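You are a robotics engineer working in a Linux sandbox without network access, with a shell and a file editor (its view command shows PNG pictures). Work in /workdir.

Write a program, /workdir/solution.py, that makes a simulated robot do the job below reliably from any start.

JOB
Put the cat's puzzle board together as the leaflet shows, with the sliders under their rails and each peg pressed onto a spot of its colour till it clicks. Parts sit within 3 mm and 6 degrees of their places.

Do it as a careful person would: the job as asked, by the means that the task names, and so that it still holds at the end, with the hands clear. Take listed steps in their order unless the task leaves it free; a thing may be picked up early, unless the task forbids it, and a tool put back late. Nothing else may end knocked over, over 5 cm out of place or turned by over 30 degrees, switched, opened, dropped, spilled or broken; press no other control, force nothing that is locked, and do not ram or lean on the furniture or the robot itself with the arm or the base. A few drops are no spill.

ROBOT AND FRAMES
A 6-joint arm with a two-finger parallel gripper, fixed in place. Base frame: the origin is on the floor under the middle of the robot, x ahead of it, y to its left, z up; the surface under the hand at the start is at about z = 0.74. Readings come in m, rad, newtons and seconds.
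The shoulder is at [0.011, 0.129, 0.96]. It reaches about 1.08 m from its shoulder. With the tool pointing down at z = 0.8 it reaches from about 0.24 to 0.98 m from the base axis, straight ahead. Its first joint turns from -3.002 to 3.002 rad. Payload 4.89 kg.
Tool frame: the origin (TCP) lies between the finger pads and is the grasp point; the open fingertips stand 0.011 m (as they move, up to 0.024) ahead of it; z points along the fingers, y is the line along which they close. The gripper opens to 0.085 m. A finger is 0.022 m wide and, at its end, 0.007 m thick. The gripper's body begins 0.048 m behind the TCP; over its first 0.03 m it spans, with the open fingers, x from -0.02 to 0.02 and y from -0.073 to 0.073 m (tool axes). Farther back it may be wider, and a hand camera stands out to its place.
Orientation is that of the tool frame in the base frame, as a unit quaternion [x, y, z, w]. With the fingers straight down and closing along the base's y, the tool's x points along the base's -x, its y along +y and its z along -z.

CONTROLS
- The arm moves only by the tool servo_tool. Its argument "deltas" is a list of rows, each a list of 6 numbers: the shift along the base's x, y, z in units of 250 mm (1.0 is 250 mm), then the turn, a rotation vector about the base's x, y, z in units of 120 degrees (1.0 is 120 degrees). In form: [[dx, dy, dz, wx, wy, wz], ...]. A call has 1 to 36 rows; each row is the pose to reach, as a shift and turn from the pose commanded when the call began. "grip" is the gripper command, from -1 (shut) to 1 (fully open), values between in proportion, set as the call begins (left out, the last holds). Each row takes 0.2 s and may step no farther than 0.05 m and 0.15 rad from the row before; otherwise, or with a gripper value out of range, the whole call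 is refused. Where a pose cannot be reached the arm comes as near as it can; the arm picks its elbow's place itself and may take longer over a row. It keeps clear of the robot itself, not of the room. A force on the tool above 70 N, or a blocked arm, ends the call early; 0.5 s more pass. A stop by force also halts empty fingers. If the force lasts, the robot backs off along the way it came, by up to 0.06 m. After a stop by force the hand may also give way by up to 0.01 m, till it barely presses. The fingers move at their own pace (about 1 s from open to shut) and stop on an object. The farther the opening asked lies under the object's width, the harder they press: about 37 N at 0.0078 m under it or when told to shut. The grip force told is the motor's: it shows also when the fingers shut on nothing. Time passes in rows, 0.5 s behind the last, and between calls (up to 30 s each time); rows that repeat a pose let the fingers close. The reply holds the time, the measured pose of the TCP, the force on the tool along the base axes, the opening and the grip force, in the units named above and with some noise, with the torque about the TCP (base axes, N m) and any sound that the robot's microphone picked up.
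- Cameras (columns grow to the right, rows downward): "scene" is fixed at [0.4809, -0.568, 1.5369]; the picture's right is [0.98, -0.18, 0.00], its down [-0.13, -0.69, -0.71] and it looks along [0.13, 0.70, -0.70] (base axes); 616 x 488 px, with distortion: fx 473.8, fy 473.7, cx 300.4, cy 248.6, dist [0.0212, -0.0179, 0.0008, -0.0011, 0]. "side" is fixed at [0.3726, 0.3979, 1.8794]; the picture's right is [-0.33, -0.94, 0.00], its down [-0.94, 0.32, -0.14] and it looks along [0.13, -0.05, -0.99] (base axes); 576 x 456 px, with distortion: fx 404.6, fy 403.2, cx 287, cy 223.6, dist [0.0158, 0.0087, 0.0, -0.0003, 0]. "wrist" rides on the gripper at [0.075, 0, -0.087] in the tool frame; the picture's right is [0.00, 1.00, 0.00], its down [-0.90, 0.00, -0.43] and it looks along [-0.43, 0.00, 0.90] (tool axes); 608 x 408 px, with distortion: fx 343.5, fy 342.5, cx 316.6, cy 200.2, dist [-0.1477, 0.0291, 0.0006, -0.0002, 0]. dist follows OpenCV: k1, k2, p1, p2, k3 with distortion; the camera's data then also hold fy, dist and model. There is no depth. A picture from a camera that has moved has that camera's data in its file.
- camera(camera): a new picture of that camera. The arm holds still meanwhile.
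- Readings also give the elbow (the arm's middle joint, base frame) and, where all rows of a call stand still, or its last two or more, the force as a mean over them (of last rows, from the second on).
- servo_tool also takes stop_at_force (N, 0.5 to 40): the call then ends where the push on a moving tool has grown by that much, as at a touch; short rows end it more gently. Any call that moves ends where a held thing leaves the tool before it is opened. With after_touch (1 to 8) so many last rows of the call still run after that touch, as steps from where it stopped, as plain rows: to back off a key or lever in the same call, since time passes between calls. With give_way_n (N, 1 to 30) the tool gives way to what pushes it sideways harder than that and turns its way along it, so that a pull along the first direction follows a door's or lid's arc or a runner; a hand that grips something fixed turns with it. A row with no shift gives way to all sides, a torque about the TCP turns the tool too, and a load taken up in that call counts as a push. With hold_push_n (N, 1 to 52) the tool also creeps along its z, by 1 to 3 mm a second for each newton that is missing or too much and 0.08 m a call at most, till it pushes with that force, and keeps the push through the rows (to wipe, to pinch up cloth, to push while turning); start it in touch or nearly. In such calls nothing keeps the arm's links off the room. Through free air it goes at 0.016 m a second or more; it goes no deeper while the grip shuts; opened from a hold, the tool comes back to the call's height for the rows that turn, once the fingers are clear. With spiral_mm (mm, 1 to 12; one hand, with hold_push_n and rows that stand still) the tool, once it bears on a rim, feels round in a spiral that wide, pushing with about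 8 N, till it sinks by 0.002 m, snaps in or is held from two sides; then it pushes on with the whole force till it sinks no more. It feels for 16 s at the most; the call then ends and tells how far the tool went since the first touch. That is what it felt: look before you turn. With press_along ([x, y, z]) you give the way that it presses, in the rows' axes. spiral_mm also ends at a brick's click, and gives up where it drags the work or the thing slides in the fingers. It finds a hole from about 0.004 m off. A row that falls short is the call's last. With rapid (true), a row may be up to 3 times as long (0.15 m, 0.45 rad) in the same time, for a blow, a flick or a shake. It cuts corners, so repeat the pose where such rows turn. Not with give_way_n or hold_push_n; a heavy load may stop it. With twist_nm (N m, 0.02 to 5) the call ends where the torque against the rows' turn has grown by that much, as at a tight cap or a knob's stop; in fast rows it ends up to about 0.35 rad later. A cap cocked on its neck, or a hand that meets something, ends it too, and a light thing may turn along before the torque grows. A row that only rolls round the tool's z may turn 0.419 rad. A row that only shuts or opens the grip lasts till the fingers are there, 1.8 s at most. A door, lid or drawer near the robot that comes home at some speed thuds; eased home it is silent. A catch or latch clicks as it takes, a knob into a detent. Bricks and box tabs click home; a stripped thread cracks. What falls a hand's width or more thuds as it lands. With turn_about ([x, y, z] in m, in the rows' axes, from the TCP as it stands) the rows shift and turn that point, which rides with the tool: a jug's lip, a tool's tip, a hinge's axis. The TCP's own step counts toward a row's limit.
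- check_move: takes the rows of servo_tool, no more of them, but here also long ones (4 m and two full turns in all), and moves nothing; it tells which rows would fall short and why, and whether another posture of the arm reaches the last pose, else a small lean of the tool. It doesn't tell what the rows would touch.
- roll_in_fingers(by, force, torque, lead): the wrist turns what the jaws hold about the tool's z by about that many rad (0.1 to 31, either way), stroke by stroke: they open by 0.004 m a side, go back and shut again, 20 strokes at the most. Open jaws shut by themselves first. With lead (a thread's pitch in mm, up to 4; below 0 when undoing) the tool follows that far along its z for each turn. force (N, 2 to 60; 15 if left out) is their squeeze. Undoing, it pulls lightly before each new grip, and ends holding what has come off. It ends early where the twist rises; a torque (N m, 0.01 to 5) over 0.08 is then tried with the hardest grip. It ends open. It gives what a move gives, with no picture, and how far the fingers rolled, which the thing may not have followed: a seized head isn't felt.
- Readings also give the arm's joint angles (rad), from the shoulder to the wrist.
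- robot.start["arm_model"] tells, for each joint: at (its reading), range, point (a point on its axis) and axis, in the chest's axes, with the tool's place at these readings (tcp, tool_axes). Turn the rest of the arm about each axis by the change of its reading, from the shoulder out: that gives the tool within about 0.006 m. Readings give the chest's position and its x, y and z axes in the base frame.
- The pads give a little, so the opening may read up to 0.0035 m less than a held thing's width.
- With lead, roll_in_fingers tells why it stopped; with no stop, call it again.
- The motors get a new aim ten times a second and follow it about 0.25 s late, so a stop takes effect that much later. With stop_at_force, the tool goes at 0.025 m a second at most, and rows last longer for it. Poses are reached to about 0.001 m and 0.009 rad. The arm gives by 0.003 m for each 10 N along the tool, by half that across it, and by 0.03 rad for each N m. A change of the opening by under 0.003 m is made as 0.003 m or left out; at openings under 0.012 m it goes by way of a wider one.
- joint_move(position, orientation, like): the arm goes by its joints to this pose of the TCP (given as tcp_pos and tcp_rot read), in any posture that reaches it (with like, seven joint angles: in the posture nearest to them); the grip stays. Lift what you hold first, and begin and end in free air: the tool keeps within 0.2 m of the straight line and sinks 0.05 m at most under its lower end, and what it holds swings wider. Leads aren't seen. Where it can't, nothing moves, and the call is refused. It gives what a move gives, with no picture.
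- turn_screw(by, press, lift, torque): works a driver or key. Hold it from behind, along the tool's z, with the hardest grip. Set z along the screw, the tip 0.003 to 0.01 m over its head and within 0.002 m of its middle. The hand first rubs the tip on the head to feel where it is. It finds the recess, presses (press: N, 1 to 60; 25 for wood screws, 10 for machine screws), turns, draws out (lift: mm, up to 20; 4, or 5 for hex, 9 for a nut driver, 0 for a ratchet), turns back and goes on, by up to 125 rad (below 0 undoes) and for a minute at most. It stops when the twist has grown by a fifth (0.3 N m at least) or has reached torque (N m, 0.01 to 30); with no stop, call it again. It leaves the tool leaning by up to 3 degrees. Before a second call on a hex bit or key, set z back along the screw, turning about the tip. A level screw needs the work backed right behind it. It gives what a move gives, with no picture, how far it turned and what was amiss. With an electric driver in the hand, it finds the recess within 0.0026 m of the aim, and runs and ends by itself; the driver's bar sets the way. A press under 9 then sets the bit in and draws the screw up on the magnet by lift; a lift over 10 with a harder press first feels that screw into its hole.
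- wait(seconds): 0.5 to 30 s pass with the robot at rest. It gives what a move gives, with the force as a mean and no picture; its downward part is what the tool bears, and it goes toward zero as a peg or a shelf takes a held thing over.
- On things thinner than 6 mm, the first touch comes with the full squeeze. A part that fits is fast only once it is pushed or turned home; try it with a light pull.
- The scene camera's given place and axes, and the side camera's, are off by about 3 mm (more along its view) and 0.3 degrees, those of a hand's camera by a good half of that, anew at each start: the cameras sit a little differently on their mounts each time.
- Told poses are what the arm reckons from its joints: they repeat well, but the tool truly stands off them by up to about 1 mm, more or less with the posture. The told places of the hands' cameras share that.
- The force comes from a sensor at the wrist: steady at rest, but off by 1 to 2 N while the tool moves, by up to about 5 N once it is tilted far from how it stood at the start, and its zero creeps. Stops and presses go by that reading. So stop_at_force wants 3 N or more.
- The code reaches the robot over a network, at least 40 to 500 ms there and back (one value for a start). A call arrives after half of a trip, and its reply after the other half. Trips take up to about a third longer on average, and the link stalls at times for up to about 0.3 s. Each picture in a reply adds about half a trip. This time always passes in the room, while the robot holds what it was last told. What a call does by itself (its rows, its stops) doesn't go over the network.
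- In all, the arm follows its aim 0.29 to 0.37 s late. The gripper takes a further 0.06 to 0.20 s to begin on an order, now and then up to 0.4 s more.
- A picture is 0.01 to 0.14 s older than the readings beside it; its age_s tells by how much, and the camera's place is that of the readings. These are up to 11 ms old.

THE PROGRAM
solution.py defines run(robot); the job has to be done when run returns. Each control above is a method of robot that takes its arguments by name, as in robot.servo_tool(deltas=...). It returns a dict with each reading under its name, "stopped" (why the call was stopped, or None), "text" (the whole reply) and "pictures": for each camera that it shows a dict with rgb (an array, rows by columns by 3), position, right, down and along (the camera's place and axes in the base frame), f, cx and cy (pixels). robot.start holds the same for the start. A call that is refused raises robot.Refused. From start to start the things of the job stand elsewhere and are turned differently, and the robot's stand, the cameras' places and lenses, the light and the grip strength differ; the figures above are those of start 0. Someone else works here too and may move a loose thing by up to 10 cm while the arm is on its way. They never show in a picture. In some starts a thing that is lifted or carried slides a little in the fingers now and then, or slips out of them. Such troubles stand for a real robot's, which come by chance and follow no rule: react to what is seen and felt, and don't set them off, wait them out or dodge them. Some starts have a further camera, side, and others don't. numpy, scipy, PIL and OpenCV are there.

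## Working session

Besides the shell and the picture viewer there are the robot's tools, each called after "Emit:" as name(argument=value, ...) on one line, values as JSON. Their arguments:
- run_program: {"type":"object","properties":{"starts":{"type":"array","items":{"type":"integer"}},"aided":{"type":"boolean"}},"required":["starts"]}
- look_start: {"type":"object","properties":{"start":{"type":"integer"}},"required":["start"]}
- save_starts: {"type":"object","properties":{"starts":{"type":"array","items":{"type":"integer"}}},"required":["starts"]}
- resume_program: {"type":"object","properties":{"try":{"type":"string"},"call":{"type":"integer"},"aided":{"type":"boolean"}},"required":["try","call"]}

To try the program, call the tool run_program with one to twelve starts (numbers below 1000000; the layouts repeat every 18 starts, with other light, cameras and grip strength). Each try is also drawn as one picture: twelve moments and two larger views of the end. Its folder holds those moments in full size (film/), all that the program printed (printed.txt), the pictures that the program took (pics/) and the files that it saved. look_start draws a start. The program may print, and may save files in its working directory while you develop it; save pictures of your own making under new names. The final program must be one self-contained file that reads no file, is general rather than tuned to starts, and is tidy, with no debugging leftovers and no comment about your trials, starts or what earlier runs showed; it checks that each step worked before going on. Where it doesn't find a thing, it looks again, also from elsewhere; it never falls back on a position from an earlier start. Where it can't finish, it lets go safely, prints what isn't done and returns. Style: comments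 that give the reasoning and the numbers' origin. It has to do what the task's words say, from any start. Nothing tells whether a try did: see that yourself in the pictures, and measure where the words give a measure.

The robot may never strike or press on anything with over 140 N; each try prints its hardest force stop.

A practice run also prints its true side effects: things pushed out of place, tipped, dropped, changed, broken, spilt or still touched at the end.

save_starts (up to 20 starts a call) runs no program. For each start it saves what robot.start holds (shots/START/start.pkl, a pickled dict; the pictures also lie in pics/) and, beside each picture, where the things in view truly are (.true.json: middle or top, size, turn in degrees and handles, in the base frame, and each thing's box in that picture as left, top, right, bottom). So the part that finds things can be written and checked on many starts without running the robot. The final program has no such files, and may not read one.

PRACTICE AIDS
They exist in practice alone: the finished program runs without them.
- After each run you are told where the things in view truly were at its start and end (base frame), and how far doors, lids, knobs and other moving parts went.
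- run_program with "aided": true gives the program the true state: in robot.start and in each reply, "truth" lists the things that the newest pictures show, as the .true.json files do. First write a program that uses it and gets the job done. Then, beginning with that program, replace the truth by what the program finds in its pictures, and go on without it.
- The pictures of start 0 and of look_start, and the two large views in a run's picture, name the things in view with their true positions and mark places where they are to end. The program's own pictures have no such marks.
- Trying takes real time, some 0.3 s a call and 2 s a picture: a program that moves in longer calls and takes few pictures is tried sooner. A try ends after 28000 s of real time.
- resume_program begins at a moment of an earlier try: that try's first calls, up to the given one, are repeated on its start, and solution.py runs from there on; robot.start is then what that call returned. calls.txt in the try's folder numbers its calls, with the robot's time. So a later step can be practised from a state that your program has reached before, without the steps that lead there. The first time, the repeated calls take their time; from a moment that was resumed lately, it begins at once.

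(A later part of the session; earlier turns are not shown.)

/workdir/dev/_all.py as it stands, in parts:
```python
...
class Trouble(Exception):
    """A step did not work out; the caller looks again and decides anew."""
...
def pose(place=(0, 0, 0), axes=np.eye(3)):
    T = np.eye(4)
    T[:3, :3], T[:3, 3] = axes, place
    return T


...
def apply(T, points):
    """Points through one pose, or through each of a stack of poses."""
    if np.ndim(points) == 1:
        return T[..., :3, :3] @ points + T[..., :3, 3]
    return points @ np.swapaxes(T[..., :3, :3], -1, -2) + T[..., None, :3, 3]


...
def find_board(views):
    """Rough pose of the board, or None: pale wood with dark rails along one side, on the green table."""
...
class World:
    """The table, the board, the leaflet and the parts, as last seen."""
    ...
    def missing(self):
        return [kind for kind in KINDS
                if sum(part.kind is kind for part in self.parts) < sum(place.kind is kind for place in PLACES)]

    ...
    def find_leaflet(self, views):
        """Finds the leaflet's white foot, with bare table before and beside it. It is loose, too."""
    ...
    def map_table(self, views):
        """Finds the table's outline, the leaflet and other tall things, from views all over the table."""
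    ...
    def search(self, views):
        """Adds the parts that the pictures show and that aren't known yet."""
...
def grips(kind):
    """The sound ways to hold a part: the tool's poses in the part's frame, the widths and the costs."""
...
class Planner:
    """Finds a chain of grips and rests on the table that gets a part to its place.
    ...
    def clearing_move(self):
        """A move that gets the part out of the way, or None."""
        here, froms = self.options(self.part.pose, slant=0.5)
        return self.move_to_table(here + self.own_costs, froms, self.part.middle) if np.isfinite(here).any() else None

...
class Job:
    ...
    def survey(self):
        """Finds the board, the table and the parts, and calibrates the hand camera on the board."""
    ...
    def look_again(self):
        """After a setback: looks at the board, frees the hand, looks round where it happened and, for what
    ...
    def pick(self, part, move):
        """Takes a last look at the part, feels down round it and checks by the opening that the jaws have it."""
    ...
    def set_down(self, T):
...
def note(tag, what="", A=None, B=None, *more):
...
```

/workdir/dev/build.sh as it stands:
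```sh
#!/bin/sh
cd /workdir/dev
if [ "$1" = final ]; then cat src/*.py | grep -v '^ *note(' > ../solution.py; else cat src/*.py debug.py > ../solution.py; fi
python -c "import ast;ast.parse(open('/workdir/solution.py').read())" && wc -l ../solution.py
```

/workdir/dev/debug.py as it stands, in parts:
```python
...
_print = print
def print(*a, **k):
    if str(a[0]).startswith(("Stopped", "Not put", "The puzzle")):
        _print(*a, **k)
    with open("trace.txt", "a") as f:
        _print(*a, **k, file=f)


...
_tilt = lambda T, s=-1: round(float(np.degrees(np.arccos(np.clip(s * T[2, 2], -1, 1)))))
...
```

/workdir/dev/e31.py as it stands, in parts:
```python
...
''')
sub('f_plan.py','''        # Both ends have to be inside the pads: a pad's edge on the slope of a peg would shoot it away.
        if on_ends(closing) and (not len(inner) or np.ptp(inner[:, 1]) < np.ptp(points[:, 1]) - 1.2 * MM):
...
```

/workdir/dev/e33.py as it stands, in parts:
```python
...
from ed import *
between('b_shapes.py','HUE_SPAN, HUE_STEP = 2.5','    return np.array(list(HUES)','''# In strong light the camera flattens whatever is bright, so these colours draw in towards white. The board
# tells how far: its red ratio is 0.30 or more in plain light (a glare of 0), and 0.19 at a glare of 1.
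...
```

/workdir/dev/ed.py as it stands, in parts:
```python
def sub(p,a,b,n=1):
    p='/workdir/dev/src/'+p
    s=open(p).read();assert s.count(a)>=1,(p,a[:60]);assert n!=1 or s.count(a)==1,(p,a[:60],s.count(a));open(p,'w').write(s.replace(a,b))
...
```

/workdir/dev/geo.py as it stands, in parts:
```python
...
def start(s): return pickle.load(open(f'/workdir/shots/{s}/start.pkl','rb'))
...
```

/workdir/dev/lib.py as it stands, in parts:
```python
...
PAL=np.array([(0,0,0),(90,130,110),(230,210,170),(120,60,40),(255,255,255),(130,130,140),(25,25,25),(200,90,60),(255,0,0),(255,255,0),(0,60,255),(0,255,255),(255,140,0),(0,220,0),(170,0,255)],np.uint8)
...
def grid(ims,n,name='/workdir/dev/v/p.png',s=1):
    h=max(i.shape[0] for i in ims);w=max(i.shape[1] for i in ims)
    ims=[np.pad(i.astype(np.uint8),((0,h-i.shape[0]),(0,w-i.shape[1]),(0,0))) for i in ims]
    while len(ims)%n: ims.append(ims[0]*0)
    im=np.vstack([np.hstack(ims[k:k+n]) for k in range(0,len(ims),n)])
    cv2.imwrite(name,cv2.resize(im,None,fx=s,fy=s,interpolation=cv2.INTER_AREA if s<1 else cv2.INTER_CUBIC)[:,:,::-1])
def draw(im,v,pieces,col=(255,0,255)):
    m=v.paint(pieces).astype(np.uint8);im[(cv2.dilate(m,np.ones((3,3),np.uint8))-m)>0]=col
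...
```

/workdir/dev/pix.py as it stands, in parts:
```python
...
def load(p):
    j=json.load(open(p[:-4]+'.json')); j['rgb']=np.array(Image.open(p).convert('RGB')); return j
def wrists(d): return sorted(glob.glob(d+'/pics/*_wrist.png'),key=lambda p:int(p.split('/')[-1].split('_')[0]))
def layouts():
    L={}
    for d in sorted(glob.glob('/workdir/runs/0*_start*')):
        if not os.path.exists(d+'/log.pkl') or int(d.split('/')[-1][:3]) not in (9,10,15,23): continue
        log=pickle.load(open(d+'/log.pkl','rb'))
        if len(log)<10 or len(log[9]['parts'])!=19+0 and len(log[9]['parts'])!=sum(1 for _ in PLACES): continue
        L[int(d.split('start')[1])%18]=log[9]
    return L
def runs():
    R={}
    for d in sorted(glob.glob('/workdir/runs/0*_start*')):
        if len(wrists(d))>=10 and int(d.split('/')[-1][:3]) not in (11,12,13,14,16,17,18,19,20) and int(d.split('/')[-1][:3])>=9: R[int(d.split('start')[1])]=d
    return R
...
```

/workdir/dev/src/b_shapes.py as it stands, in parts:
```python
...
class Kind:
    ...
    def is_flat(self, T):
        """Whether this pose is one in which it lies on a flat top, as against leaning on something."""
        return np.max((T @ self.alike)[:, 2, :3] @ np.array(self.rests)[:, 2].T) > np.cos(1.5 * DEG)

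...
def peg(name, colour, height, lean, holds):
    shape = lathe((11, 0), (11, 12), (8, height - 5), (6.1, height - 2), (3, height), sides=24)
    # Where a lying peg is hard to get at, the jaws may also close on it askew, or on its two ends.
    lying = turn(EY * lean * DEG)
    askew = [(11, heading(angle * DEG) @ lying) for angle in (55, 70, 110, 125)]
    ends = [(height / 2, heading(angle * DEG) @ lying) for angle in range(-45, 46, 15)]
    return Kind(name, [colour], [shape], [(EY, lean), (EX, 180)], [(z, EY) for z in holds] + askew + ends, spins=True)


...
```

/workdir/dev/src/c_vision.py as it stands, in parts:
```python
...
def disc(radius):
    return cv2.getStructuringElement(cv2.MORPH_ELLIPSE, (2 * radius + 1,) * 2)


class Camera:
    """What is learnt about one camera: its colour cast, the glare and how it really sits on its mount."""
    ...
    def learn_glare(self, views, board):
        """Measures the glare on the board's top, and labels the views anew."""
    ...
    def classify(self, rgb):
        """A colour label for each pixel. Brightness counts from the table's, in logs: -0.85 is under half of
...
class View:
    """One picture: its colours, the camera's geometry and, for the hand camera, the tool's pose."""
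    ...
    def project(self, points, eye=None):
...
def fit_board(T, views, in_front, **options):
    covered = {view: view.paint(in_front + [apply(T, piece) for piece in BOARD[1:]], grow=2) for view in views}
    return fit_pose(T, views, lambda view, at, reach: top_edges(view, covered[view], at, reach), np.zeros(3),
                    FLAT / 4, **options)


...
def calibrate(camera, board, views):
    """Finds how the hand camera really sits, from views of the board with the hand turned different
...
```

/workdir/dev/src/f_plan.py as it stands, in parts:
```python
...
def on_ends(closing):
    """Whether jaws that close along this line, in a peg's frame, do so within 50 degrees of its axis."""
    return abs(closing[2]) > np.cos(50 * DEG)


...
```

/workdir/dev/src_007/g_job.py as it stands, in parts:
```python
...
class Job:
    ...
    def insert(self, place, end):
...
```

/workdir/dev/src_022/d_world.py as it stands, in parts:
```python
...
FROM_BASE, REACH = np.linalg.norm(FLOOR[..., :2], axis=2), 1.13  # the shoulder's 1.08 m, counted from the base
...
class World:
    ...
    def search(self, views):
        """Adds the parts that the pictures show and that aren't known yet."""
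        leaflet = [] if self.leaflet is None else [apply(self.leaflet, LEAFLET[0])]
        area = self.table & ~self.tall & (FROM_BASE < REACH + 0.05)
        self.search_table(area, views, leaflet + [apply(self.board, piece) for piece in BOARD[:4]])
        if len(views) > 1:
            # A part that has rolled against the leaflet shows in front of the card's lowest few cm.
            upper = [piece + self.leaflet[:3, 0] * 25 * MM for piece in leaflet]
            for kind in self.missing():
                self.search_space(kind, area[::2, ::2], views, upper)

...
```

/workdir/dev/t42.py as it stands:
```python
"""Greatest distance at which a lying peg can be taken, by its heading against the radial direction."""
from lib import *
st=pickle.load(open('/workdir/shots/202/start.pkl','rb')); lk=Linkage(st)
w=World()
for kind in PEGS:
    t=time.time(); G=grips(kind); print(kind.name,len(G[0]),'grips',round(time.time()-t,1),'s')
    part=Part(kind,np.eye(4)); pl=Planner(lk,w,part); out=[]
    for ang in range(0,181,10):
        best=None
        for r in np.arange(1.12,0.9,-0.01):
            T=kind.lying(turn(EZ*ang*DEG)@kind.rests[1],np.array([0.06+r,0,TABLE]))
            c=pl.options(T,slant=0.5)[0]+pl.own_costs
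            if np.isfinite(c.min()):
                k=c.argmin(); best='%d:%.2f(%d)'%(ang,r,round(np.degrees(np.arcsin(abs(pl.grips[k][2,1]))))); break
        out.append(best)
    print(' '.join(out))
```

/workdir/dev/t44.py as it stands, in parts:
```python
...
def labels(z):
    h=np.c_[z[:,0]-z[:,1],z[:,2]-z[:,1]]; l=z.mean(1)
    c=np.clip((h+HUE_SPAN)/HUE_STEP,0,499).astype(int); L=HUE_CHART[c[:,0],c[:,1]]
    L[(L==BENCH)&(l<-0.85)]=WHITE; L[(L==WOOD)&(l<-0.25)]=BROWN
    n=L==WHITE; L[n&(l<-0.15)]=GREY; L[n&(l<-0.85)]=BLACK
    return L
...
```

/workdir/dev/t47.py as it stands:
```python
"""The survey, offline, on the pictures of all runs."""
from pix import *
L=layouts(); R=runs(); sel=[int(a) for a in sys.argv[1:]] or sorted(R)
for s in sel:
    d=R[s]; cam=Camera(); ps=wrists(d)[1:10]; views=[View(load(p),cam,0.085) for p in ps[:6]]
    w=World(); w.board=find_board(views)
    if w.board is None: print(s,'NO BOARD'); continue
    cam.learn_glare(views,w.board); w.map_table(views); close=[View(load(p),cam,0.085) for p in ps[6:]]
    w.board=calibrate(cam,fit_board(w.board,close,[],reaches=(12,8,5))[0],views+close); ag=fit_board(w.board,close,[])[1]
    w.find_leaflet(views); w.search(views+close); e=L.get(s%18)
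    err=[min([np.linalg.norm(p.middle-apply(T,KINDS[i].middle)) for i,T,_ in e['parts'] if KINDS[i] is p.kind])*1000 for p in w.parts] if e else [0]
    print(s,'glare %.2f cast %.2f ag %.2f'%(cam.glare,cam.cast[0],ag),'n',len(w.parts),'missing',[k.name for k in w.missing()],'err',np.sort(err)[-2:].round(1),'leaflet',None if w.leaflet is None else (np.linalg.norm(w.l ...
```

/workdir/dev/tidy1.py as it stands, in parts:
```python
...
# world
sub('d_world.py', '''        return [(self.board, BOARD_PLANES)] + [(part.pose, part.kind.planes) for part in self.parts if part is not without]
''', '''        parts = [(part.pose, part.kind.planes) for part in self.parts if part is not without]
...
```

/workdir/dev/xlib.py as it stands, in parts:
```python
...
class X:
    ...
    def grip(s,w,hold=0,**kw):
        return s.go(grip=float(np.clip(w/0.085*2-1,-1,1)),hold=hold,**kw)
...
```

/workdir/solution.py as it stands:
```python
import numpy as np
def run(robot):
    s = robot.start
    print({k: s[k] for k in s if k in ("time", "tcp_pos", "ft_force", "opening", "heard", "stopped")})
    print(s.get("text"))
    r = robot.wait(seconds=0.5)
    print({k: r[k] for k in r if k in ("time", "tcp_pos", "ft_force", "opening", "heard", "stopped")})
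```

```bash
cd /workdir/dev; sed -i "s/if e else '', 'tall'/if e and e['leaflet'] is not None else '', 'tall'/" t47.py; cat > t48.py <<'E'
from pix import *
L=layouts(); R=runs(); s=int(sys.argv[1]); d=R[s]; cam=Camera(); ps=wrists(d)[1:10]; views=[View(load(p),cam,0.085) for p in ps[:6]]
w=World(); w.board=find_board(views); cam.learn_glare(views,w.board)
if len(sys.argv)>2:
    cam.glare=float(sys.argv[2])
    for v in views: v.labels=cam.classify(v.rgb)
w.map_table(views); close=[View(load(p),cam,0.085) for p in ps[6:]]
w.board=calibrate(cam,fit_board(w.board,close,[],reaches=(12,8,5))[0],views+close); w.find_leaflet(views)
VERBOSE[0]=1; w.search(views+close); print([k.name for k in w.missing()])
ims=[]
for i,T,_ in L[s%18]['parts']:
    if KINDS[i] in (CUP,SLIDERS[1]):
        print(KINDS[i].name,T[:3,3]); row=[]
        for v in views+close:
            x,y=v.project(apply(T,KINDS[i].middle)).astype(int)
            if 30<x<578 and 30<y<378 and len(row)<8: row+=[v.rgb[y-30:y+30,x-30:x+30],PAL[v.labels[y-30:y+30,x-30:x+30]]]
        ims+=row+[np.zeros((60,60,3))]*(8-len(row))
grid(ims,8,s=3)
E
python t48.py 8 0 | grep -E 'cup|^\['; python t48.py 116 | grep -E 'cup|^\['
```

```text
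  # new cup at [569.883 162.978 740.   ] tilt 0 0.66 0.85 0.0
  # new cup at [768.161 348.524 740.   ] tilt 0 0.88 0.94 1.0
  # new cup at [ 531.005 -136.14   763.   ] tilt 90 0.27 1.0 1.0
  # new cup at [ 531.149 -117.871  763.   ] tilt 90 0.2 1.0 1.0
  # new cup at [947.939 690.849 763.   ] tilt 90 0.27 0.75 1.0
  # new cup at [531.121 -68.458 763.   ] tilt 90 0.27 1.0 0.0
  # new cup at [530.998  85.181 763.   ] tilt 90 0.6 0.94 0.0
  # new cup at [1026.236 -142.889  748.635] tilt 89 0.5 0.91 1.0
  # new cup at [804.674 677.069 763.   ] tilt 90 0.17 0.77 1.0
  # new cup at [805.425 698.326 776.2  ] tilt 125 0.32 0.73 1.0
['cup']
cup [0.57  0.162 0.74 ]
cup [0.768 0.347 0.74 ]
  # new cup at [569.351 162.646 740.   ] tilt 0 0.65 0.81 0.0
  # new cup at [767.668 348.193 740.   ] tilt 0 0.88 0.89 1.0
  # new cup at [818.962 690.834 763.   ] tilt 90 0.24 0.73 1.0
  # new cup at [720.405 690.335 763.   ] tilt 90 0.31 0.76 1.0
  # new cup at [623.643 714.356 763.   ] tilt 90 0.21 0.79 1.0
  # new cup at [1028.955 -105.549  750.429] tilt 95 0.46 0.8 1.0
  # new cup at [818.962 690.834 763.   ] tilt 90 0.24 0.73 1.0
  # new cup at [ 769.243 -611.846  753.923] tilt 127 0.23 0.52 1.0
['cup']
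cup [0.57  0.162 0.74 ]
cup [0.768 0.347 0.74 ]
```

View /workdir/dev/v/p.png

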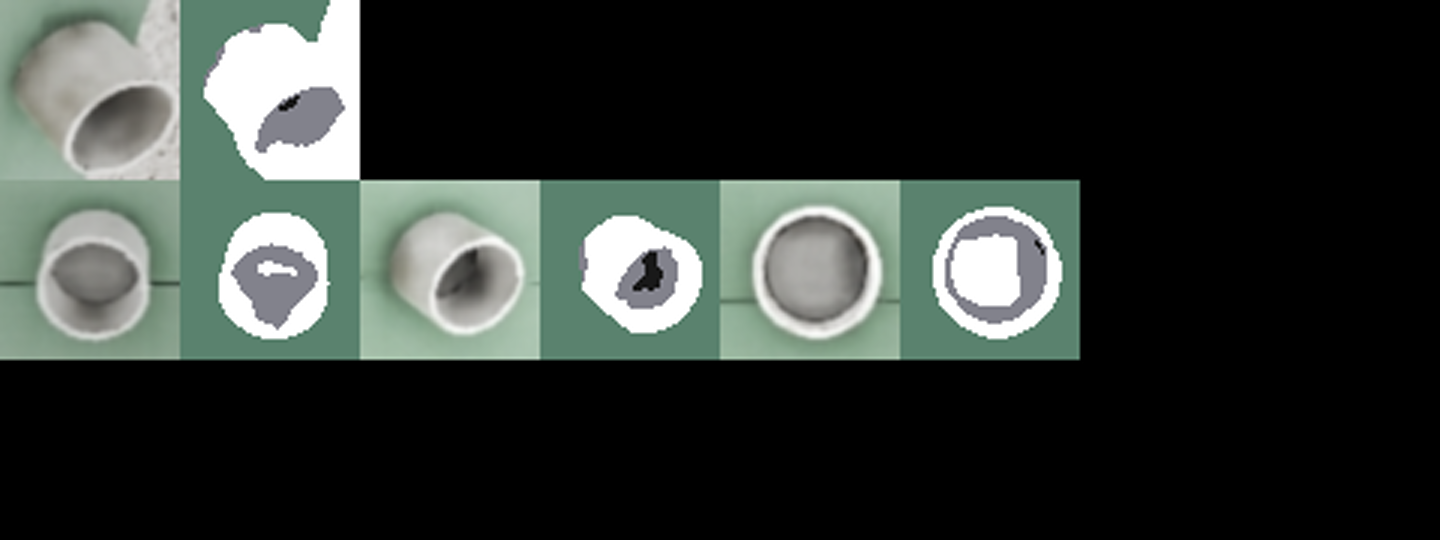

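```bash
cd /workdir/dev; (OMP_NUM_THREADS=1 nohup python t47.py > t47.out 2>&1 &) ; sleep 3; cat > h1.py <<'E'


def _work(self):
    self.survey()
    world, lk = self.world, self.arm.linkage
    pegs = sorted([p for p in world.parts if p.kind in PEGS], key=lambda p: -np.linalg.norm(p.middle))
    for n, p in enumerate(pegs):
        G, W, C = grips(p.kind)
        ang = np.degrees(np.arcsin(abs(G[:, 2, 1])))
        lo, hi = [(0, 90), (40, 50), (55, 65), (55, 65), (70, 76), (70, 76)][n]
        m = (ang >= lo) & (ang <= hi)
        if not m.any():
            m = ang > 50
        try:
            if p not in world.parts:
                continue
            move = Planner(lk, world, p, (G[m], W[m], C[m])).clearing_move()
            if not move:
                _print(p.kind.name, "no move"); continue
            note("move", p.kind.name, move)
            self.pick(p, move)
            o = self.arm.opening
            self.set_down(move.end)
            _print(p.kind.name, np.round(move.start[:3, 3] * 1000), "ang", round(np.degrees(np.arcsin(abs(move.grip[2, 1])))), "tilt", _tilt(move.start @ move.grip), "w", round(move.width * 1000), "read", o, "ok")
        except Trouble as why:
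            _print(p.kind.name, np.round(move.start[:3, 3] * 1000), "ang", round(np.degrees(np.arcsin(abs(move.grip[2, 1])))), "FAILED", why)
            self.doubt = self.arm.pose[:3, 3]
            self.look_again()
    raise Trouble("test over")


Job.work = _work
E
./build.sh; cat h1.py >> ../solution.py
```

```text
1985 ../solution.py
```

Emit:
run_program(starts=[112,612022,130,148])

```text
start 112: the program ran to its end; ended at 220 s after 117 calls; force stops 0; side effects: none; picture: runs/032_start112/film.png
truly, at the start (base frame, m): puzzle board middle [0.686, -0.153, 0.758], turned -173.0 degrees; red slider middle [0.722, -0.556, 0.753], turned 112.0 degrees; yellow slider middle [0.589, -0.572, 0.753], turned 167.0 degrees; blue slider middle [0.687, -0.429, 0.753], turned -69.0 degrees; stop pin middle [0.576, -0.307, 0.761], turned 130.0 degrees; notched upright middle [0.569, 0.137, 0.782], turned 151.0 degrees; notched upright middle [0.487, -0.026, 0.782], turned -18.0 degrees; notched upright middle [0.822, 0.193, 0.782], turned -29.0 degrees; green treat drum middle [0.864, 0.069, 0.759], turned 8.0 degrees; purple treat drum middle [0.716, 0.047, 0.759], turned -4.0 degrees; treat cup middle [0.585, 0.046, 0.758], turned -94.0 degrees; cup cover middle [0.503, -0.375, 0.755], turned -82.0 degrees; treat cup middle [0.619, 0.208, 0.758], turned -72.0 degrees; cup cover middle [0.651, -0.344, 0.755], turned -125.0 degrees; tall orange peg middle [0.576, -0.506, 0.75], turned -14.0 degrees; short teal peg middle [0.891, -0.509, 0.75], turned 122.0 degrees
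truly, at the end (base frame, m): puzzle board middle [0.686, -0.153, 0.758], turned -173.0 degrees; red slider middle [0.722, -0.556, 0.753], turned 112.0 degrees; yellow slider middle [0.589, -0.572, 0.753], turned 167.0 degrees; blue slider middle [0.687, -0.429, 0.753], turned -69.0 degrees; stop pin middle [0.576, -0.307, 0.761], turned 130.0 degrees; notched upright middle [0.569, 0.137, 0.782], turned 151.0 degrees; notched upright middle [0.487, -0.026, 0.782], turned -18.0 degrees; notched upright middle [0.822, 0.193, 0.782], turned -29.0 degrees; green treat drum middle [0.864, 0.069, 0.759], turned 8.0 degrees; purple treat drum middle [0.716, 0.047, 0.759], turned -4.0 degrees; treat cup middle [0.585, 0.046, 0.758], turned -94.0 degrees; cup cover middle [0.503, -0.375, 0.755], turned -82.0 degrees; treat cup middle [0.619, 0.208, 0.758], turned -72.0 degrees; cup cover middle [0.651, -0.344, 0.755], turned -125.0 degrees; tall orange peg middle [0.622, -0.494, 0.75], turned 110.0 degrees; short teal peg middle [0.893, -0.51, 0.75], turned 100.0 degrees
teal peg [ 889. -651.  753.] ang 72 tilt 50 w 36 read 0.0345 ok
teal peg [ 898. -522.  753.] ang 44 FAILED the jaws didn't get the teal peg
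teal peg [ 552. -742.  753.] ang 59 tilt 0 w 36 read 0.0363 ok
orange peg [ 759. -429.  752.] ang 60 tilt 0 w 57 read 0.0573 ok
orange peg [ 547. -498.  752.] ang 74 tilt 0 w 60 read 0.0596 ok
orange peg [ 455. -478.  752.] ang 74 tilt 0 w 60 read 0.0596 ok
Stopped: test over
Not put in: red slider, yellow slider, blue slider, stop pin, teal peg, teal peg, teal peg, orange peg, orange peg, orange peg, upright, upright, upright, purple drum, green drum, cup, cup, cover, cover

start 612022: the program ran to its end; ended at 239 s after 117 calls; force stops 0; side effects: none; picture: runs/032_start612022/film.png
truly, at the start (base frame, m): puzzle board middle [0.686, -0.153, 0.758], turned -173.0 degrees; red slider middle [0.722, -0.556, 0.753], turned 112.0 degrees; yellow slider middle [0.589, -0.572, 0.753], turned 167.0 degrees; blue slider middle [0.687, -0.429, 0.753], turned -69.0 degrees; stop pin middle [0.576, -0.307, 0.761], turned 130.0 degrees; notched upright middle [0.569, 0.137, 0.782], turned 151.0 degrees; notched upright middle [0.487, -0.026, 0.782], turned -18.0 degrees; notched upright middle [0.822, 0.193, 0.782], turned -29.0 degrees; green treat drum middle [0.864, 0.069, 0.759], turned 8.0 degrees; purple treat drum middle [0.716, 0.047, 0.759], turned -4.0 degrees; treat cup middle [0.585, 0.046, 0.758], turned -94.0 degrees; cup cover middle [0.503, -0.375, 0.755], turned -82.0 degrees; treat cup middle [0.619, 0.208, 0.758], turned -72.0 degrees; cup cover middle [0.651, -0.344, 0.755], turned -125.0 degrees; tall orange peg middle [0.576, -0.506, 0.75], turned -14.0 degrees; short teal peg middle [0.891, -0.509, 0.75], turned 122.0 degrees
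truly, at the end (base frame, m): puzzle board middle [0.686, -0.153, 0.758], turned -173.0 degrees; red slider middle [0.722, -0.556, 0.753], turned 112.0 degrees; yellow slider middle [0.589, -0.572, 0.753], turned 167.0 degrees; blue slider middle [0.687, -0.429, 0.753], turned -69.0 degrees; stop pin middle [0.576, -0.307, 0.761], turned 130.0 degrees; notched upright middle [0.569, 0.137, 0.782], turned 151.0 degrees; notched upright middle [0.487, -0.026, 0.782], turned -18.0 degrees; notched upright middle [0.822, 0.193, 0.782], turned -29.0 degrees; green treat drum middle [0.864, 0.069, 0.759], turned 8.0 degrees; purple treat drum middle [0.716, 0.047, 0.759], turned -4.0 degrees; treat cup middle [0.585, 0.046, 0.758], turned -94.0 degrees; cup cover middle [0.503, -0.375, 0.755], turned -82.0 degrees; treat cup middle [0.619, 0.208, 0.758], turned -72.0 degrees; cup cover middle [0.651, -0.344, 0.755], turned -125.0 degrees; tall orange peg middle [0.625, -0.495, 0.75], turned 112.0 degrees; short teal peg middle [0.893, -0.511, 0.75], turned 100.0 degrees
teal peg [ 889. -655.  753.] ang 72 tilt 50 w 36 read 0.0355 ok
teal peg [ 898. -526.  753.] ang 44 FAILED the jaws didn't get the teal peg
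teal peg [ 552. -745.  753.] ang 59 tilt 0 w 36 read 0.0363 ok
orange peg [ 759. -431.  752.] ang 60 tilt 0 w 57 read 0.0569 ok
orange peg [ 547. -501.  752.] ang 74 tilt 0 w 60 read 0.0597 ok
orange peg [ 455. -481.  752.] ang 74 tilt 0 w 60 read 0.0597 ok
Stopped: test over
Not put in: red slider, yellow slider, blue slider, stop pin, teal peg, teal peg, teal peg, orange peg, orange peg, orange peg, upright, upright, upright, purple drum, green drum, cup, cup, cover, cover

start 130: the program ran to its end; ended at 204 s after 116 calls; force stops 0; side effects: none; picture: runs/032_start130/film.png
truly, at the start (base frame, m): puzzle board middle [0.686, -0.153, 0.758], turned -173.0 degrees; red slider middle [0.722, -0.556, 0.753], turned 112.0 degrees; yellow slider middle [0.589, -0.572, 0.753], turned 167.0 degrees; blue slider middle [0.687, -0.429, 0.753], turned -69.0 degrees; stop pin middle [0.576, -0.307, 0.761], turned 130.0 degrees; notched upright middle [0.569, 0.137, 0.782], turned 151.0 degrees; notched upright middle [0.487, -0.026, 0.782], turned -18.0 degrees; notched upright middle [0.822, 0.193, 0.782], turned -29.0 degrees; green treat drum middle [0.864, 0.069, 0.759], turned 8.0 degrees; purple treat drum middle [0.716, 0.047, 0.759], turned -4.0 degrees; treat cup middle [0.585, 0.046, 0.758], turned -94.0 degrees; cup cover middle [0.503, -0.375, 0.755], turned -82.0 degrees; treat cup middle [0.619, 0.208, 0.758], turned -72.0 degrees; cup cover middle [0.651, -0.344, 0.755], turned -125.0 degrees; tall orange peg middle [0.576, -0.506, 0.75], turned -14.0 degrees; short teal peg middle [0.891, -0.509, 0.75], turned 122.0 degrees
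truly, at the end (base frame, m): puzzle board middle [0.686, -0.153, 0.758], turned -173.0 degrees; red slider middle [0.722, -0.556, 0.753], turned 112.0 degrees; yellow slider middle [0.589, -0.572, 0.753], turned 167.0 degrees; blue slider middle [0.687, -0.429, 0.753], turned -69.0 degrees; stop pin middle [0.576, -0.307, 0.761], turned 130.0 degrees; notched upright middle [0.569, 0.137, 0.782], turned 151.0 degrees; notched upright middle [0.487, -0.026, 0.782], turned -18.0 degrees; notched upright middle [0.822, 0.193, 0.782], turned -29.0 degrees; green treat drum middle [0.864, 0.069, 0.759], turned 8.0 degrees; purple treat drum middle [0.716, 0.047, 0.759], turned -4.0 degrees; treat cup middle [0.585, 0.046, 0.758], turned -94.0 degrees; cup cover middle [0.503, -0.375, 0.755], turned -82.0 degrees; treat cup middle [0.619, 0.208, 0.758], turned -72.0 degrees; cup cover middle [0.651, -0.344, 0.755], turned -125.0 degrees; tall orange peg middle [0.607, -0.491, 0.75], turned 124.0 degrees; short teal peg middle [0.894, -0.51, 0.75], turned 103.0 degrees
teal peg [ 891. -654.  753.] ang 72 tilt 50 w 36 read 0.0365 ok
teal peg [ 900. -524.  753.] ang 44 FAILED the jaws didn't get the teal peg
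teal peg [ 554. -745.  753.] ang 59 tilt 0 w 36 read 0.0365 ok
orange peg [ 760. -430.  752.] ang 60 tilt 0 w 57 read 0.0571 ok
orange peg [ 548. -500.  752.] ang 74 tilt 0 w 60 read 0.0597 ok
orange peg [ 455. -480.  752.] ang 74 tilt 0 w 60 read 0.0597 ok
Stopped: test over
Not put in: red slider, yellow slider, blue slider, stop pin, teal peg, teal peg, teal peg, orange peg, orange peg, orange peg, upright, upright, upright, purple drum, green drum, cup, cup, cover, cover

start 148: the program ran to its end; ended at 189 s after 101 calls; force stops 0; side effects: none; picture: runs/032_start148/film.png
truly, at the start (base frame, m): puzzle board middle [0.687, -0.153, 0.758], turned -173.0 degrees; red slider middle [0.722, -0.556, 0.753], turned 112.0 degrees; yellow slider middle [0.59, -0.572, 0.753], turned 167.0 degrees; blue slider middle [0.687, -0.429, 0.753], turned -69.0 degrees; stop pin middle [0.576, -0.307, 0.761], turned 130.0 degrees; notched upright middle [0.569, 0.138, 0.782], turned 151.0 degrees; notched upright middle [0.487, -0.026, 0.782], turned -18.0 degrees; notched upright middle [0.822, 0.193, 0.782], turned -29.0 degrees; green treat drum middle [0.864, 0.069, 0.759], turned 9.0 degrees; purple treat drum middle [0.716, 0.047, 0.759], turned -4.0 degrees; treat cup middle [0.585, 0.046, 0.758], turned -94.0 degrees; cup cover middle [0.503, -0.375, 0.755], turned -82.0 degrees; treat cup middle [0.619, 0.208, 0.758], turned -72.0 degrees; cup cover middle [0.651, -0.343, 0.755], turned -124.0 degrees; tall orange peg middle [0.576, -0.506, 0.75], turned -14.0 degrees; short teal peg middle [0.891, -0.509, 0.75], turned 122.0 degrees
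truly, at the end (base frame, m): puzzle board middle [0.687, -0.153, 0.758], turned -173.0 degrees; red slider middle [0.722, -0.556, 0.753], turned 112.0 degrees; yellow slider middle [0.59, -0.572, 0.753], turned 167.0 degrees; blue slider middle [0.687, -0.429, 0.753], turned -69.0 degrees; stop pin middle [0.576, -0.307, 0.761], turned 130.0 degrees; notched upright middle [0.569, 0.138, 0.782], turned 151.0 degrees; notched upright middle [0.487, -0.026, 0.782], turned -18.0 degrees; notched upright middle [0.822, 0.193, 0.782], turned -29.0 degrees; green treat drum middle [0.864, 0.069, 0.759], turned 9.0 degrees; purple treat drum middle [0.716, 0.047, 0.759], turned -4.0 degrees; treat cup middle [0.585, 0.046, 0.758], turned -94.0 degrees; cup cover middle [0.503, -0.375, 0.755], turned -82.0 degrees; treat cup middle [0.619, 0.208, 0.758], turned -72.0 degrees; cup cover middle [0.651, -0.343, 0.755], turned -124.0 degrees; tall orange peg middle [0.619, -0.494, 0.75], turned 66.0 degrees; short teal peg middle [0.903, -0.51, 0.75], turned 124.0 degrees
teal peg [ 890. -651.  753.] ang 72 tilt 50 w 36 read 0.0364 ok
teal peg [ 900. -522.  753.] ang 44 FAILED the jaws didn't get the teal peg
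orange peg [ 760. -428.  752.] ang 60 tilt 0 w 57 read 0.0569 ok
orange peg [ 549. -498.  752.] ang 60 tilt 20 w 57 read 0.0569 ok
orange peg [ 456. -478.  752.] ang 74 tilt 0 w 60 read 0.0596 ok
Stopped: test over
Not put in: red slider, yellow slider, blue slider, stop pin, teal peg, teal peg, teal peg, orange peg, orange peg, orange peg, upright, upright, upright, purple drum, green drum, cup, cup, cover, cover
```

```bash
cd /workdir/dev; python - <<'E'
import sys; sys.path.insert(0,'/workdir/dev')
from ed import *
sub('b_shapes.py','for angle in range(-45, 46, 15)]','for angle in range(-30, 31, 15)]')
sub('f_plan.py','within 50 degrees of its axis','within 45 degrees of its axis')
sub('f_plan.py','np.cos(50 * DEG)','np.cos(45 * DEG)')
E
python t42.py; cat t47.out
```

```text
teal peg 784 grips 0.2 s
0:1.09(0) 10:1.09(0) 20:1.09(20) 30:1.08(20) 40:1.09(34) 50:1.08(34) 60:1.07(59) 70:1.07(72) 80:1.07(72) 90:1.07(80) 100:1.07(72) 110:1.07(72) 120:1.07(59) 130:1.07(59) 140:1.07(34) 150:1.08(34) 160:1.07(20) 170:1.07(0) 180:1.08(0)
orange peg 724 grips 0.2 s
0:1.09(0) 10:1.09(0) 20:1.10(20) 30:1.10(20) 40:1.09(35) 50:1.08(35) 60:1.07(35) 70:1.07(74) 80:1.07(74) 90:1.07(86) 100:1.07(86) 110:1.07(74) 120:1.07(60) 130:1.07(60) 140:1.06(60) 150:1.06(20) 160:1.06(20) 170:1.06(0) 180:1.06(0)
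0 glare 0.00 cast -0.27 ag 0.99 n 21 missing [] err [640.9 652.8] leaflet 3.8 tall 1307
1 glare 0.00 cast -0.22 ag 0.99 n 19 missing [] err [0.1 0.1] leaflet 2.7 tall 812
2 glare 0.00 cast -0.25 ag 0.98 n 19 missing [] err [1.5 1.7] leaflet 2.4 tall 523
3 glare 0.43 cast -0.19 ag 0.98 n 19 missing [] err [0.1 0.1] leaflet 4.2 tall 1073
4 glare 0.04 cast -0.21 ag 1.00 n 19 missing [] err [3. 3.] leaflet 1.9 tall 2059
5 glare 0.07 cast -0.23 ag 0.99 n 19 missing [] err [1.9 2.1] leaflet 6.1 tall 1149
6 glare 0.24 cast -0.21 ag 0.99 n 19 missing [] err [2.  2.1] leaflet 1.4 tall 404
7 glare 0.48 cast -0.20 ag 0.98 n 19 missing [] err [1.1 1.1] leaflet 4.6 tall 1266
8 glare 0.48 cast -0.16 ag 0.99 n 18 missing ['cup'] err [1.5 1.6] leaflet 4.1 tall 207
9 glare 0.47 cast -0.20 ag 0.99 n 19 missing [] err [0.5 0.5] leaflet 0.5 tall 2453
10 glare 0.00 cast -0.22 ag 0.99 n 19 missing [] err [0.8 1. ] leaflet 2.8 tall 2086
11 glare 0.06 cast -0.20 ag 0.98 n 19 missing [] err [0.1 0.2] leaflet 0.4 tall 1275
12 glare 0.36 cast -0.18 ag 0.99 n 19 missing [] err [0.1 0.1] leaflet 2.3 tall 461
13 glare 0.00 cast -0.20 ag 0.98 n 19 missing [] err [0.1 0.1] leaflet 4.4 tall 2414
14 glare 0.22 cast -0.25 ag 0.98 n 19 missing [] err [2.1 2.1] leaflet  tall 2175
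15 glare 0.00 cast -0.21 ag 0.98 n 18 missing ['green drum'] err [0] leaflet  tall 991
16 glare 0.07 cast -0.21 ag 1.00 n 19 missing [] err [0.  0.1] leaflet 4.8 tall 2782
17 glare 0.00 cast -0.27 ag 0.99 n 19 missing [] err [0. 0.] leaflet 3.7 tall 2960
18 glare 0.05 cast -0.21 ag 0.99 n 20 missing [] err [  2.1 599.8] leaflet 3.5 tall 959
22 glare 0.00 cast -0.23 ag 0.99 n 19 missing [] err [3.4 3.5] leaflet 1.5 tall 2180
23 glare 0.00 cast -0.25 ag 0.99 n 19 missing [] err [0.  0.1] leaflet 4.5 tall 1797
24 glare 0.24 cast -0.19 ag 0.98 n 19 missing [] err [0.1 0.1] leaflet 1.0 tall 768
26 glare 0.00 cast -0.27 ag 0.99 n 19 missing [] err [0.  0.1] leaflet 3.9 tall 0
```

```bash
cd /workdir/dev; cat > t49.py <<'E'
from pix import *
L=layouts(); R=runs(); s=int(sys.argv[1]); d=R[s]; print(d); cam=Camera(); ps=wrists(d)[1:10]; views=[View(load(p),cam,0.085) for p in ps[:6]]
w=World(); w.board=find_board(views); cam.learn_glare(views,w.board)
w.map_table(views); close=[View(load(p),cam,0.085) for p in ps[6:]]
w.board=calibrate(cam,fit_board(w.board,close,[],reaches=(12,8,5))[0],views+close); w.find_leaflet(views)
w.search(views+close)
for p in w.parts: print(p.kind.name,p.middle,p.pose[2,2].round(2),p.kind.is_flat(p.pose))
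ims=[]
for v in views:
    im=v.rgb.copy()
    for p in w.parts: draw(im,v,p.pieces)
    ims.append(im)
grid(ims,3,s=0.8)
E
python t49.py 0; grep -m3 -n 'new' /workdir/runs/009_start0/trace.txt; grep -E '# new' /workdir/runs/010_start18/trace.txt | head -40 | awk '$(NF-2)>0.6'
```

```text
/workdir/runs/009_start0
cover [ 0.682 -0.024  0.755] 1.0 True
cover [0.556 0.115 0.755] 1.0 True
upright [0.835 0.573 0.782] 1.0 True
upright [0.778 0.518 0.782] 1.0 True
upright [0.682 0.525 0.782] 1.0 True
cup [0.512 0.659 0.758] 1.0 True
cup [0.59  0.362 0.758] 1.0 True
green drum [0.601 0.542 0.759] 1.0 True
purple drum [0.67  0.645 0.759] 1.0 True
orange peg [0.667 0.071 0.75 ] -0.07 True
orange peg [0.91  0.018 0.75 ] -0.07 True
orange peg [0.825 0.047 0.75 ] -0.07 True
teal peg [ 0.778 -0.185  0.75 ] -0.17 True
teal peg [ 0.756 -0.038  0.75 ] -0.17 True
teal peg [0.524 0.374 0.75 ] -0.17 True
stop pin [ 1.163 -0.013  0.749] 0.0 True
stop pin [0.562 0.21  0.761] 1.0 True
stop pin [ 1.163 -0.044  0.749] 0.0 True
blue slider [0.535 0.009 0.753] 1.0 True
yellow slider [ 0.592 -0.074  0.753] 1.0 True
red slider [ 0.635 -0.236  0.753] 1.0 True
21:  # new cover at [681.6 -24.4 740. ] tilt 0 0.82 0.99 1.0
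22:  # new cover at [556.4 114.5 740. ] tilt 0 0.87 1.0 1.0
23:  # new upright at [834.6 573.3 740. ] tilt 0 0.88 0.95 1.0
  # new cover at [681.2 -23.6 740. ] tilt 0 0.84 0.99 1.0
  # new upright at [833.  574.1 740. ] tilt 0 0.87 0.97 1.0
  # new cover at [555.8 115.3 740. ] tilt 0 0.89 0.99 1.0
  # new upright at [776.7 518.4 740. ] tilt 0 0.91 0.97 1.0
  # new upright at [680.4 525.5 740. ] tilt 0 0.93 0.96 1.0
  # new cup at [510.4 658.5 740. ] tilt 0 0.95 0.97 1.0
  # new cup at [589.  362.5 740. ] tilt 0 0.9 0.91 1.0
  # new green drum at [599.5 542.3 740. ] tilt 0 0.81 0.96 1.0
  # new purple drum at [668.2 644.8 740. ] tilt 0 0.77 0.94 1.0
  # new orange peg at [918.4  47.  751.8] tilt 94 0.98 0.91 1.0
  # new orange peg at [637.9  64.2 751.8] tilt 94 0.95 0.97 1.0
  # new orange peg at [798.4  62.3 751.8] tilt 94 0.98 0.94 1.0
  # new teal peg at [770.  -27.4 752.9] tilt 100 0.93 0.9 1.0
  # new teal peg at [ 791.2 -173.7  752.9] tilt 100 0.92 0.89 1.0
  # new teal peg at [520.9 390.6 752.9] tilt 100 0.92 0.9 1.0
  # new stop pin at [561.1 210.6 740. ] tilt 0 0.93 0.85 1.0
  # new blue slider at [534.6   9.4 740. ] tilt 0 0.98 0.99 1.0
  # new yellow slider at [592.1 -72.9 740. ] tilt 0 0.99 0.99 1.0
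  # new red slider at [ 635.4 -234.6  740. ] tilt 0 0.92 0.97 1.0
  # new upright at [852.4 168.7 746.9] tilt 90 0.75 0.89 0.0
  # new cup at [722.  544.6 776. ] tilt 180 0.62 0.92 1.0
```

View /workdir/dev/v/p.png

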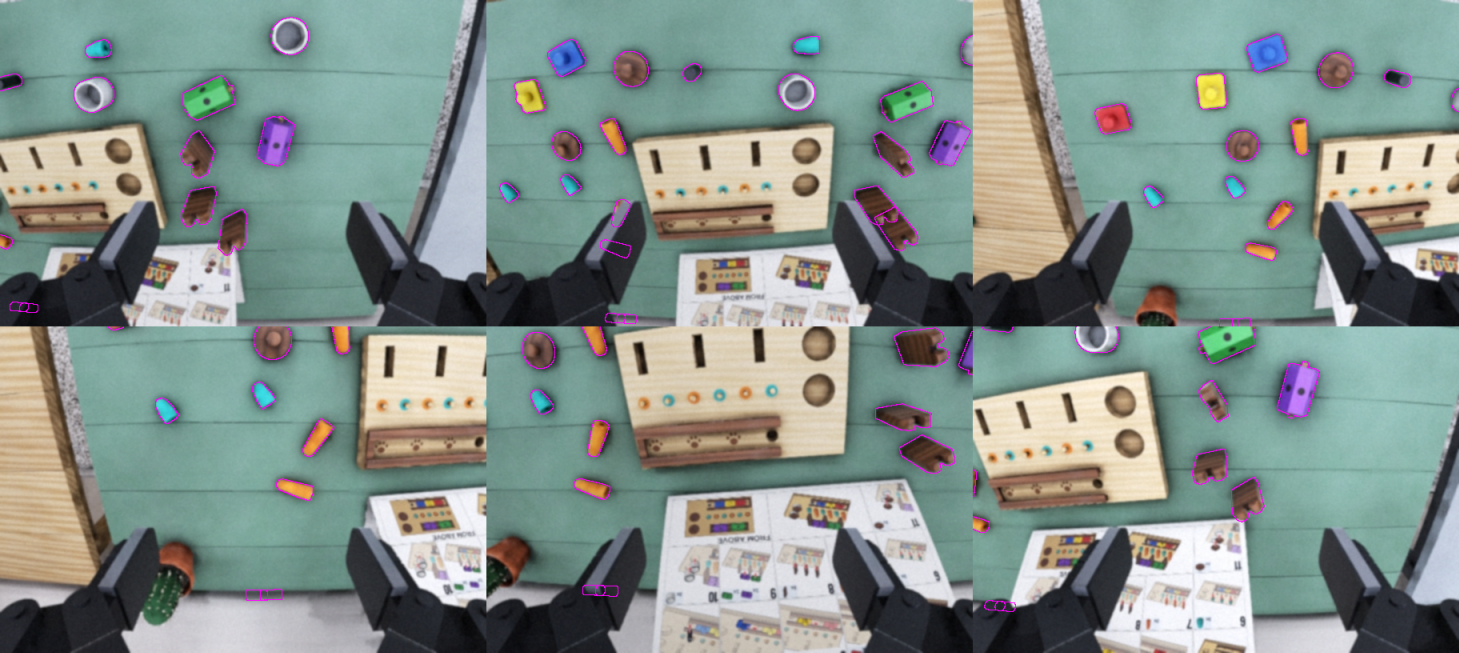

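```bash
cd /workdir/dev; python - <<'E'
import sys; sys.path.insert(0,'/workdir/dev')
from ed import *
sub('d_world.py','''        area = self.table & ~self.tall & (FROM_BASE < REACH + 0.05)
''','''        inland = cv2.erode(self.table.astype(np.uint8), disc(3)) > 0  # the shade along its edge looks like a pin
        area = inland & ~self.tall & (FROM_BASE < REACH + 0.05)
''')
E
sleep 420; cat t47.out | tail -n +24;  python t47.py 0 18 8 15
```

```text
27 glare 0.35 cast -0.20 ag 0.99 n 19 missing [] err [1.9 1.9] leaflet 1.6 tall 2339
28 glare 0.00 cast -0.24 ag 0.98 n 19 missing [] err [0.  0.1] leaflet 2.5 tall 2120
32 glare 0.00 cast -0.28 ag 0.98 n 19 missing [] err [0.  0.1] leaflet  tall 2115
34 glare 0.28 cast -0.17 ag 1.00 n 19 missing [] err [2.5 2.7] leaflet 6.9 tall 2692
35 glare 0.00 cast -0.24 ag 0.99 n 21 missing [] err [933.1 981.3] leaflet 4.2 tall 2901
36 glare 0.30 cast -0.17 ag 0.99 n 19 missing [] err [0.1 0.1] leaflet 3.3 tall 1023
38 glare 0.26 cast -0.22 ag 0.98 n 19 missing [] err [0.1 0.1] leaflet 2.4 tall 569
43 glare 0.00 cast -0.23 ag 1.00 n 19 missing [] err [0. 0.] leaflet 4.3 tall 1482
100 glare 0.00 cast -0.24 ag 0.98 n 19 missing [] err [1.8 1.9] leaflet 4.1 tall 1996
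101 glare 0.00 cast -0.20 ag 0.99 n 19 missing [] err [1.3 1.5] leaflet 1.1 tall 427
102 glare 0.01 cast -0.22 ag 0.98 n 19 missing [] err [1.8 1.9] leaflet 3.9 tall 432
103 glare 0.00 cast -0.24 ag 0.99 n 19 missing [] err [1.4 1.4] leaflet 3.6 tall 2183
104 glare 0.00 cast -0.31 ag 0.98 n 19 missing [] err [1.  1.2] leaflet  tall 2782
105 glare 0.27 cast -0.19 ag 0.99 n 19 missing [] err [0] leaflet  tall 851
106 glare 0.22 cast -0.20 ag 1.00 n 19 missing [] err [1.6 1.7] leaflet 5.7 tall 2502
107 glare 0.00 cast -0.25 ag 0.99 n 19 missing [] err [1.4 1.4] leaflet 3.0 tall 3258
108 glare 0.00 cast -0.25 ag 0.99 n 20 missing [] err [  1.7 683. ] leaflet 3.2 tall 1112
109 glare 0.00 cast -0.22 ag 0.99 n 19 missing [] err [2.9 3. ] leaflet 3.6 tall 1602
110 glare 0.00 cast -0.26 ag 0.99 n 19 missing [] err [1. 1.] leaflet 1.7 tall 776
111 glare 0.00 cast -0.26 ag 0.99 n 19 missing [] err [1.  1.2] leaflet 4.0 tall 1672
112 glare 0.00 cast -0.28 ag 0.99 n 19 missing [] err [0. 0.] leaflet 0.0 tall 2088
113 glare 0.00 cast -0.22 ag 0.99 n 19 missing [] err [0.9 1.1] leaflet 4.6 tall 1409
114 glare 0.00 cast -0.27 ag 0.99 n 19 missing [] err [1.3 1.3] leaflet 1.0 tall 1166
115 glare 0.00 cast -0.21 ag 0.99 n 19 missing [] err [0.8 0.9] leaflet 4.1 tall 1427
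116 glare 0.96 cast -0.14 ag 0.97 n 18 missing ['cup'] err [1.7 1.8] leaflet 3.9 tall 444
117 glare 0.00 cast -0.23 ag 1.00 n 19 missing [] err [3.1 3.1] leaflet 3.0 tall 2379
0 glare 0.00 cast -0.27 ag 0.99 n 19 missing [] err [0.8 0.9] leaflet 3.8 tall 1307
18 glare 0.05 cast -0.21 ag 0.99 n 19 missing [] err [1.9 2.1] leaflet 3.5 tall 959
8 glare 0.48 cast -0.16 ag 0.99 n 18 missing ['cup'] err [1.5 1.6] leaflet 4.1 tall 207
15 glare 0.00 cast -0.21 ag 0.98 n 18 missing ['green drum'] err [0] leaflet  tall 991
```

```bash
cd /workdir/dev; python t47.py 35 108 105; tail -7 t47.out; cat > t50.py <<'E'
from pix import *
L=layouts(); bad=0; cs=[]
for d in sorted(glob.glob('/workdir/shots/*')):
    s=int(d.split('/')[-1])
    if s%18 not in L: continue
    st=pickle.load(open(d+'/start.pkl','rb')); e=L[s%18]
    fixed=[View(p,Camera()) for n,p in st['pictures'].items() if n!='wrist']; B=find_board(fixed)
    c=Camera(); View(st['pictures']['wrist'],c,0.085); cs.append((c.cast[0],s,fixed[0].camera.cast[0]))
    if B is None or np.linalg.norm((B-e['board'])[:3,3])>0.03: print(s,len(fixed),None if B is None else (B-e['board'])[:3,3])
cs.sort(); print(np.array(cs[:4]+cs[-8:]))
E
time python t50.py
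```

```text
35 glare 0.00 cast -0.24 ag 0.99 n 19 missing [] err [1.6 1.6] leaflet 4.2 tall 2901
108 glare 0.00 cast -0.25 ag 0.99 n 19 missing [] err [1.7 1.7] leaflet 3.2 tall 1112
105 glare 0.27 cast -0.19 ag 0.99 n 19 missing [] err [0] leaflet  tall 851
117 glare 0.00 cast -0.23 ag 1.00 n 19 missing [] err [3.1 3.1] leaflet 3.0 tall 2379
2018 glare 0.48 cast -0.18 ag 0.98 n 19 missing [] err [1.5 1.6] leaflet 1.9 tall 557
3019 glare 0.00 cast -0.26 ag 0.99 n 19 missing [] err [1.1 1.2] leaflet 4.9 tall 2483
40020 glare 0.00 cast -0.23 ag 0.99 n 19 missing [] err [1.2 1.2] leaflet 1.4 tall 460
51021 glare 0.10 cast -0.24 ag 0.99 n 19 missing [] err [0.1 0.2] leaflet 0.1 tall 2321
612022 glare 0.00 cast -0.24 ag 0.99 n 19 missing [] err [3.6 3.7] leaflet 2.8 tall 2125
723023 glare 0.47 cast -0.18 ag 0.99 n 19 missing [] err [2.5 2.9] leaflet 2.1 tall 2773
[[ -0.328 276.     -0.245]
 [ -0.314 104.     -0.333]
 [ -0.306 298.     -0.333]
 [ -0.303 210.     -0.316]
 [ -0.148 250.     -0.185]
 [ -0.144 244.     -0.163]
 [ -0.143 226.     -0.183]
 [ -0.143 287.     -0.173]
 [ -0.14  116.     -0.202]
 [ -0.118 208.     -0.155]
 [ -0.116 256.     -0.178]
 [ -0.108 214.     -0.165]]
real	4m50.492s
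user	4m43.741s
sys	0m0.369s
```

```bash
cd /workdir/dev; ./build.sh; awk 'length>120' src/*.py; python -m pyflakes ../solution.py 2>/dev/null | head
```

```text
1986 ../solution.py
            note("survey", "", world.board, fit_board(world.board, close, [])[1], self.camera.glare, *self.camera.mount[:3, 3] / MM)
```

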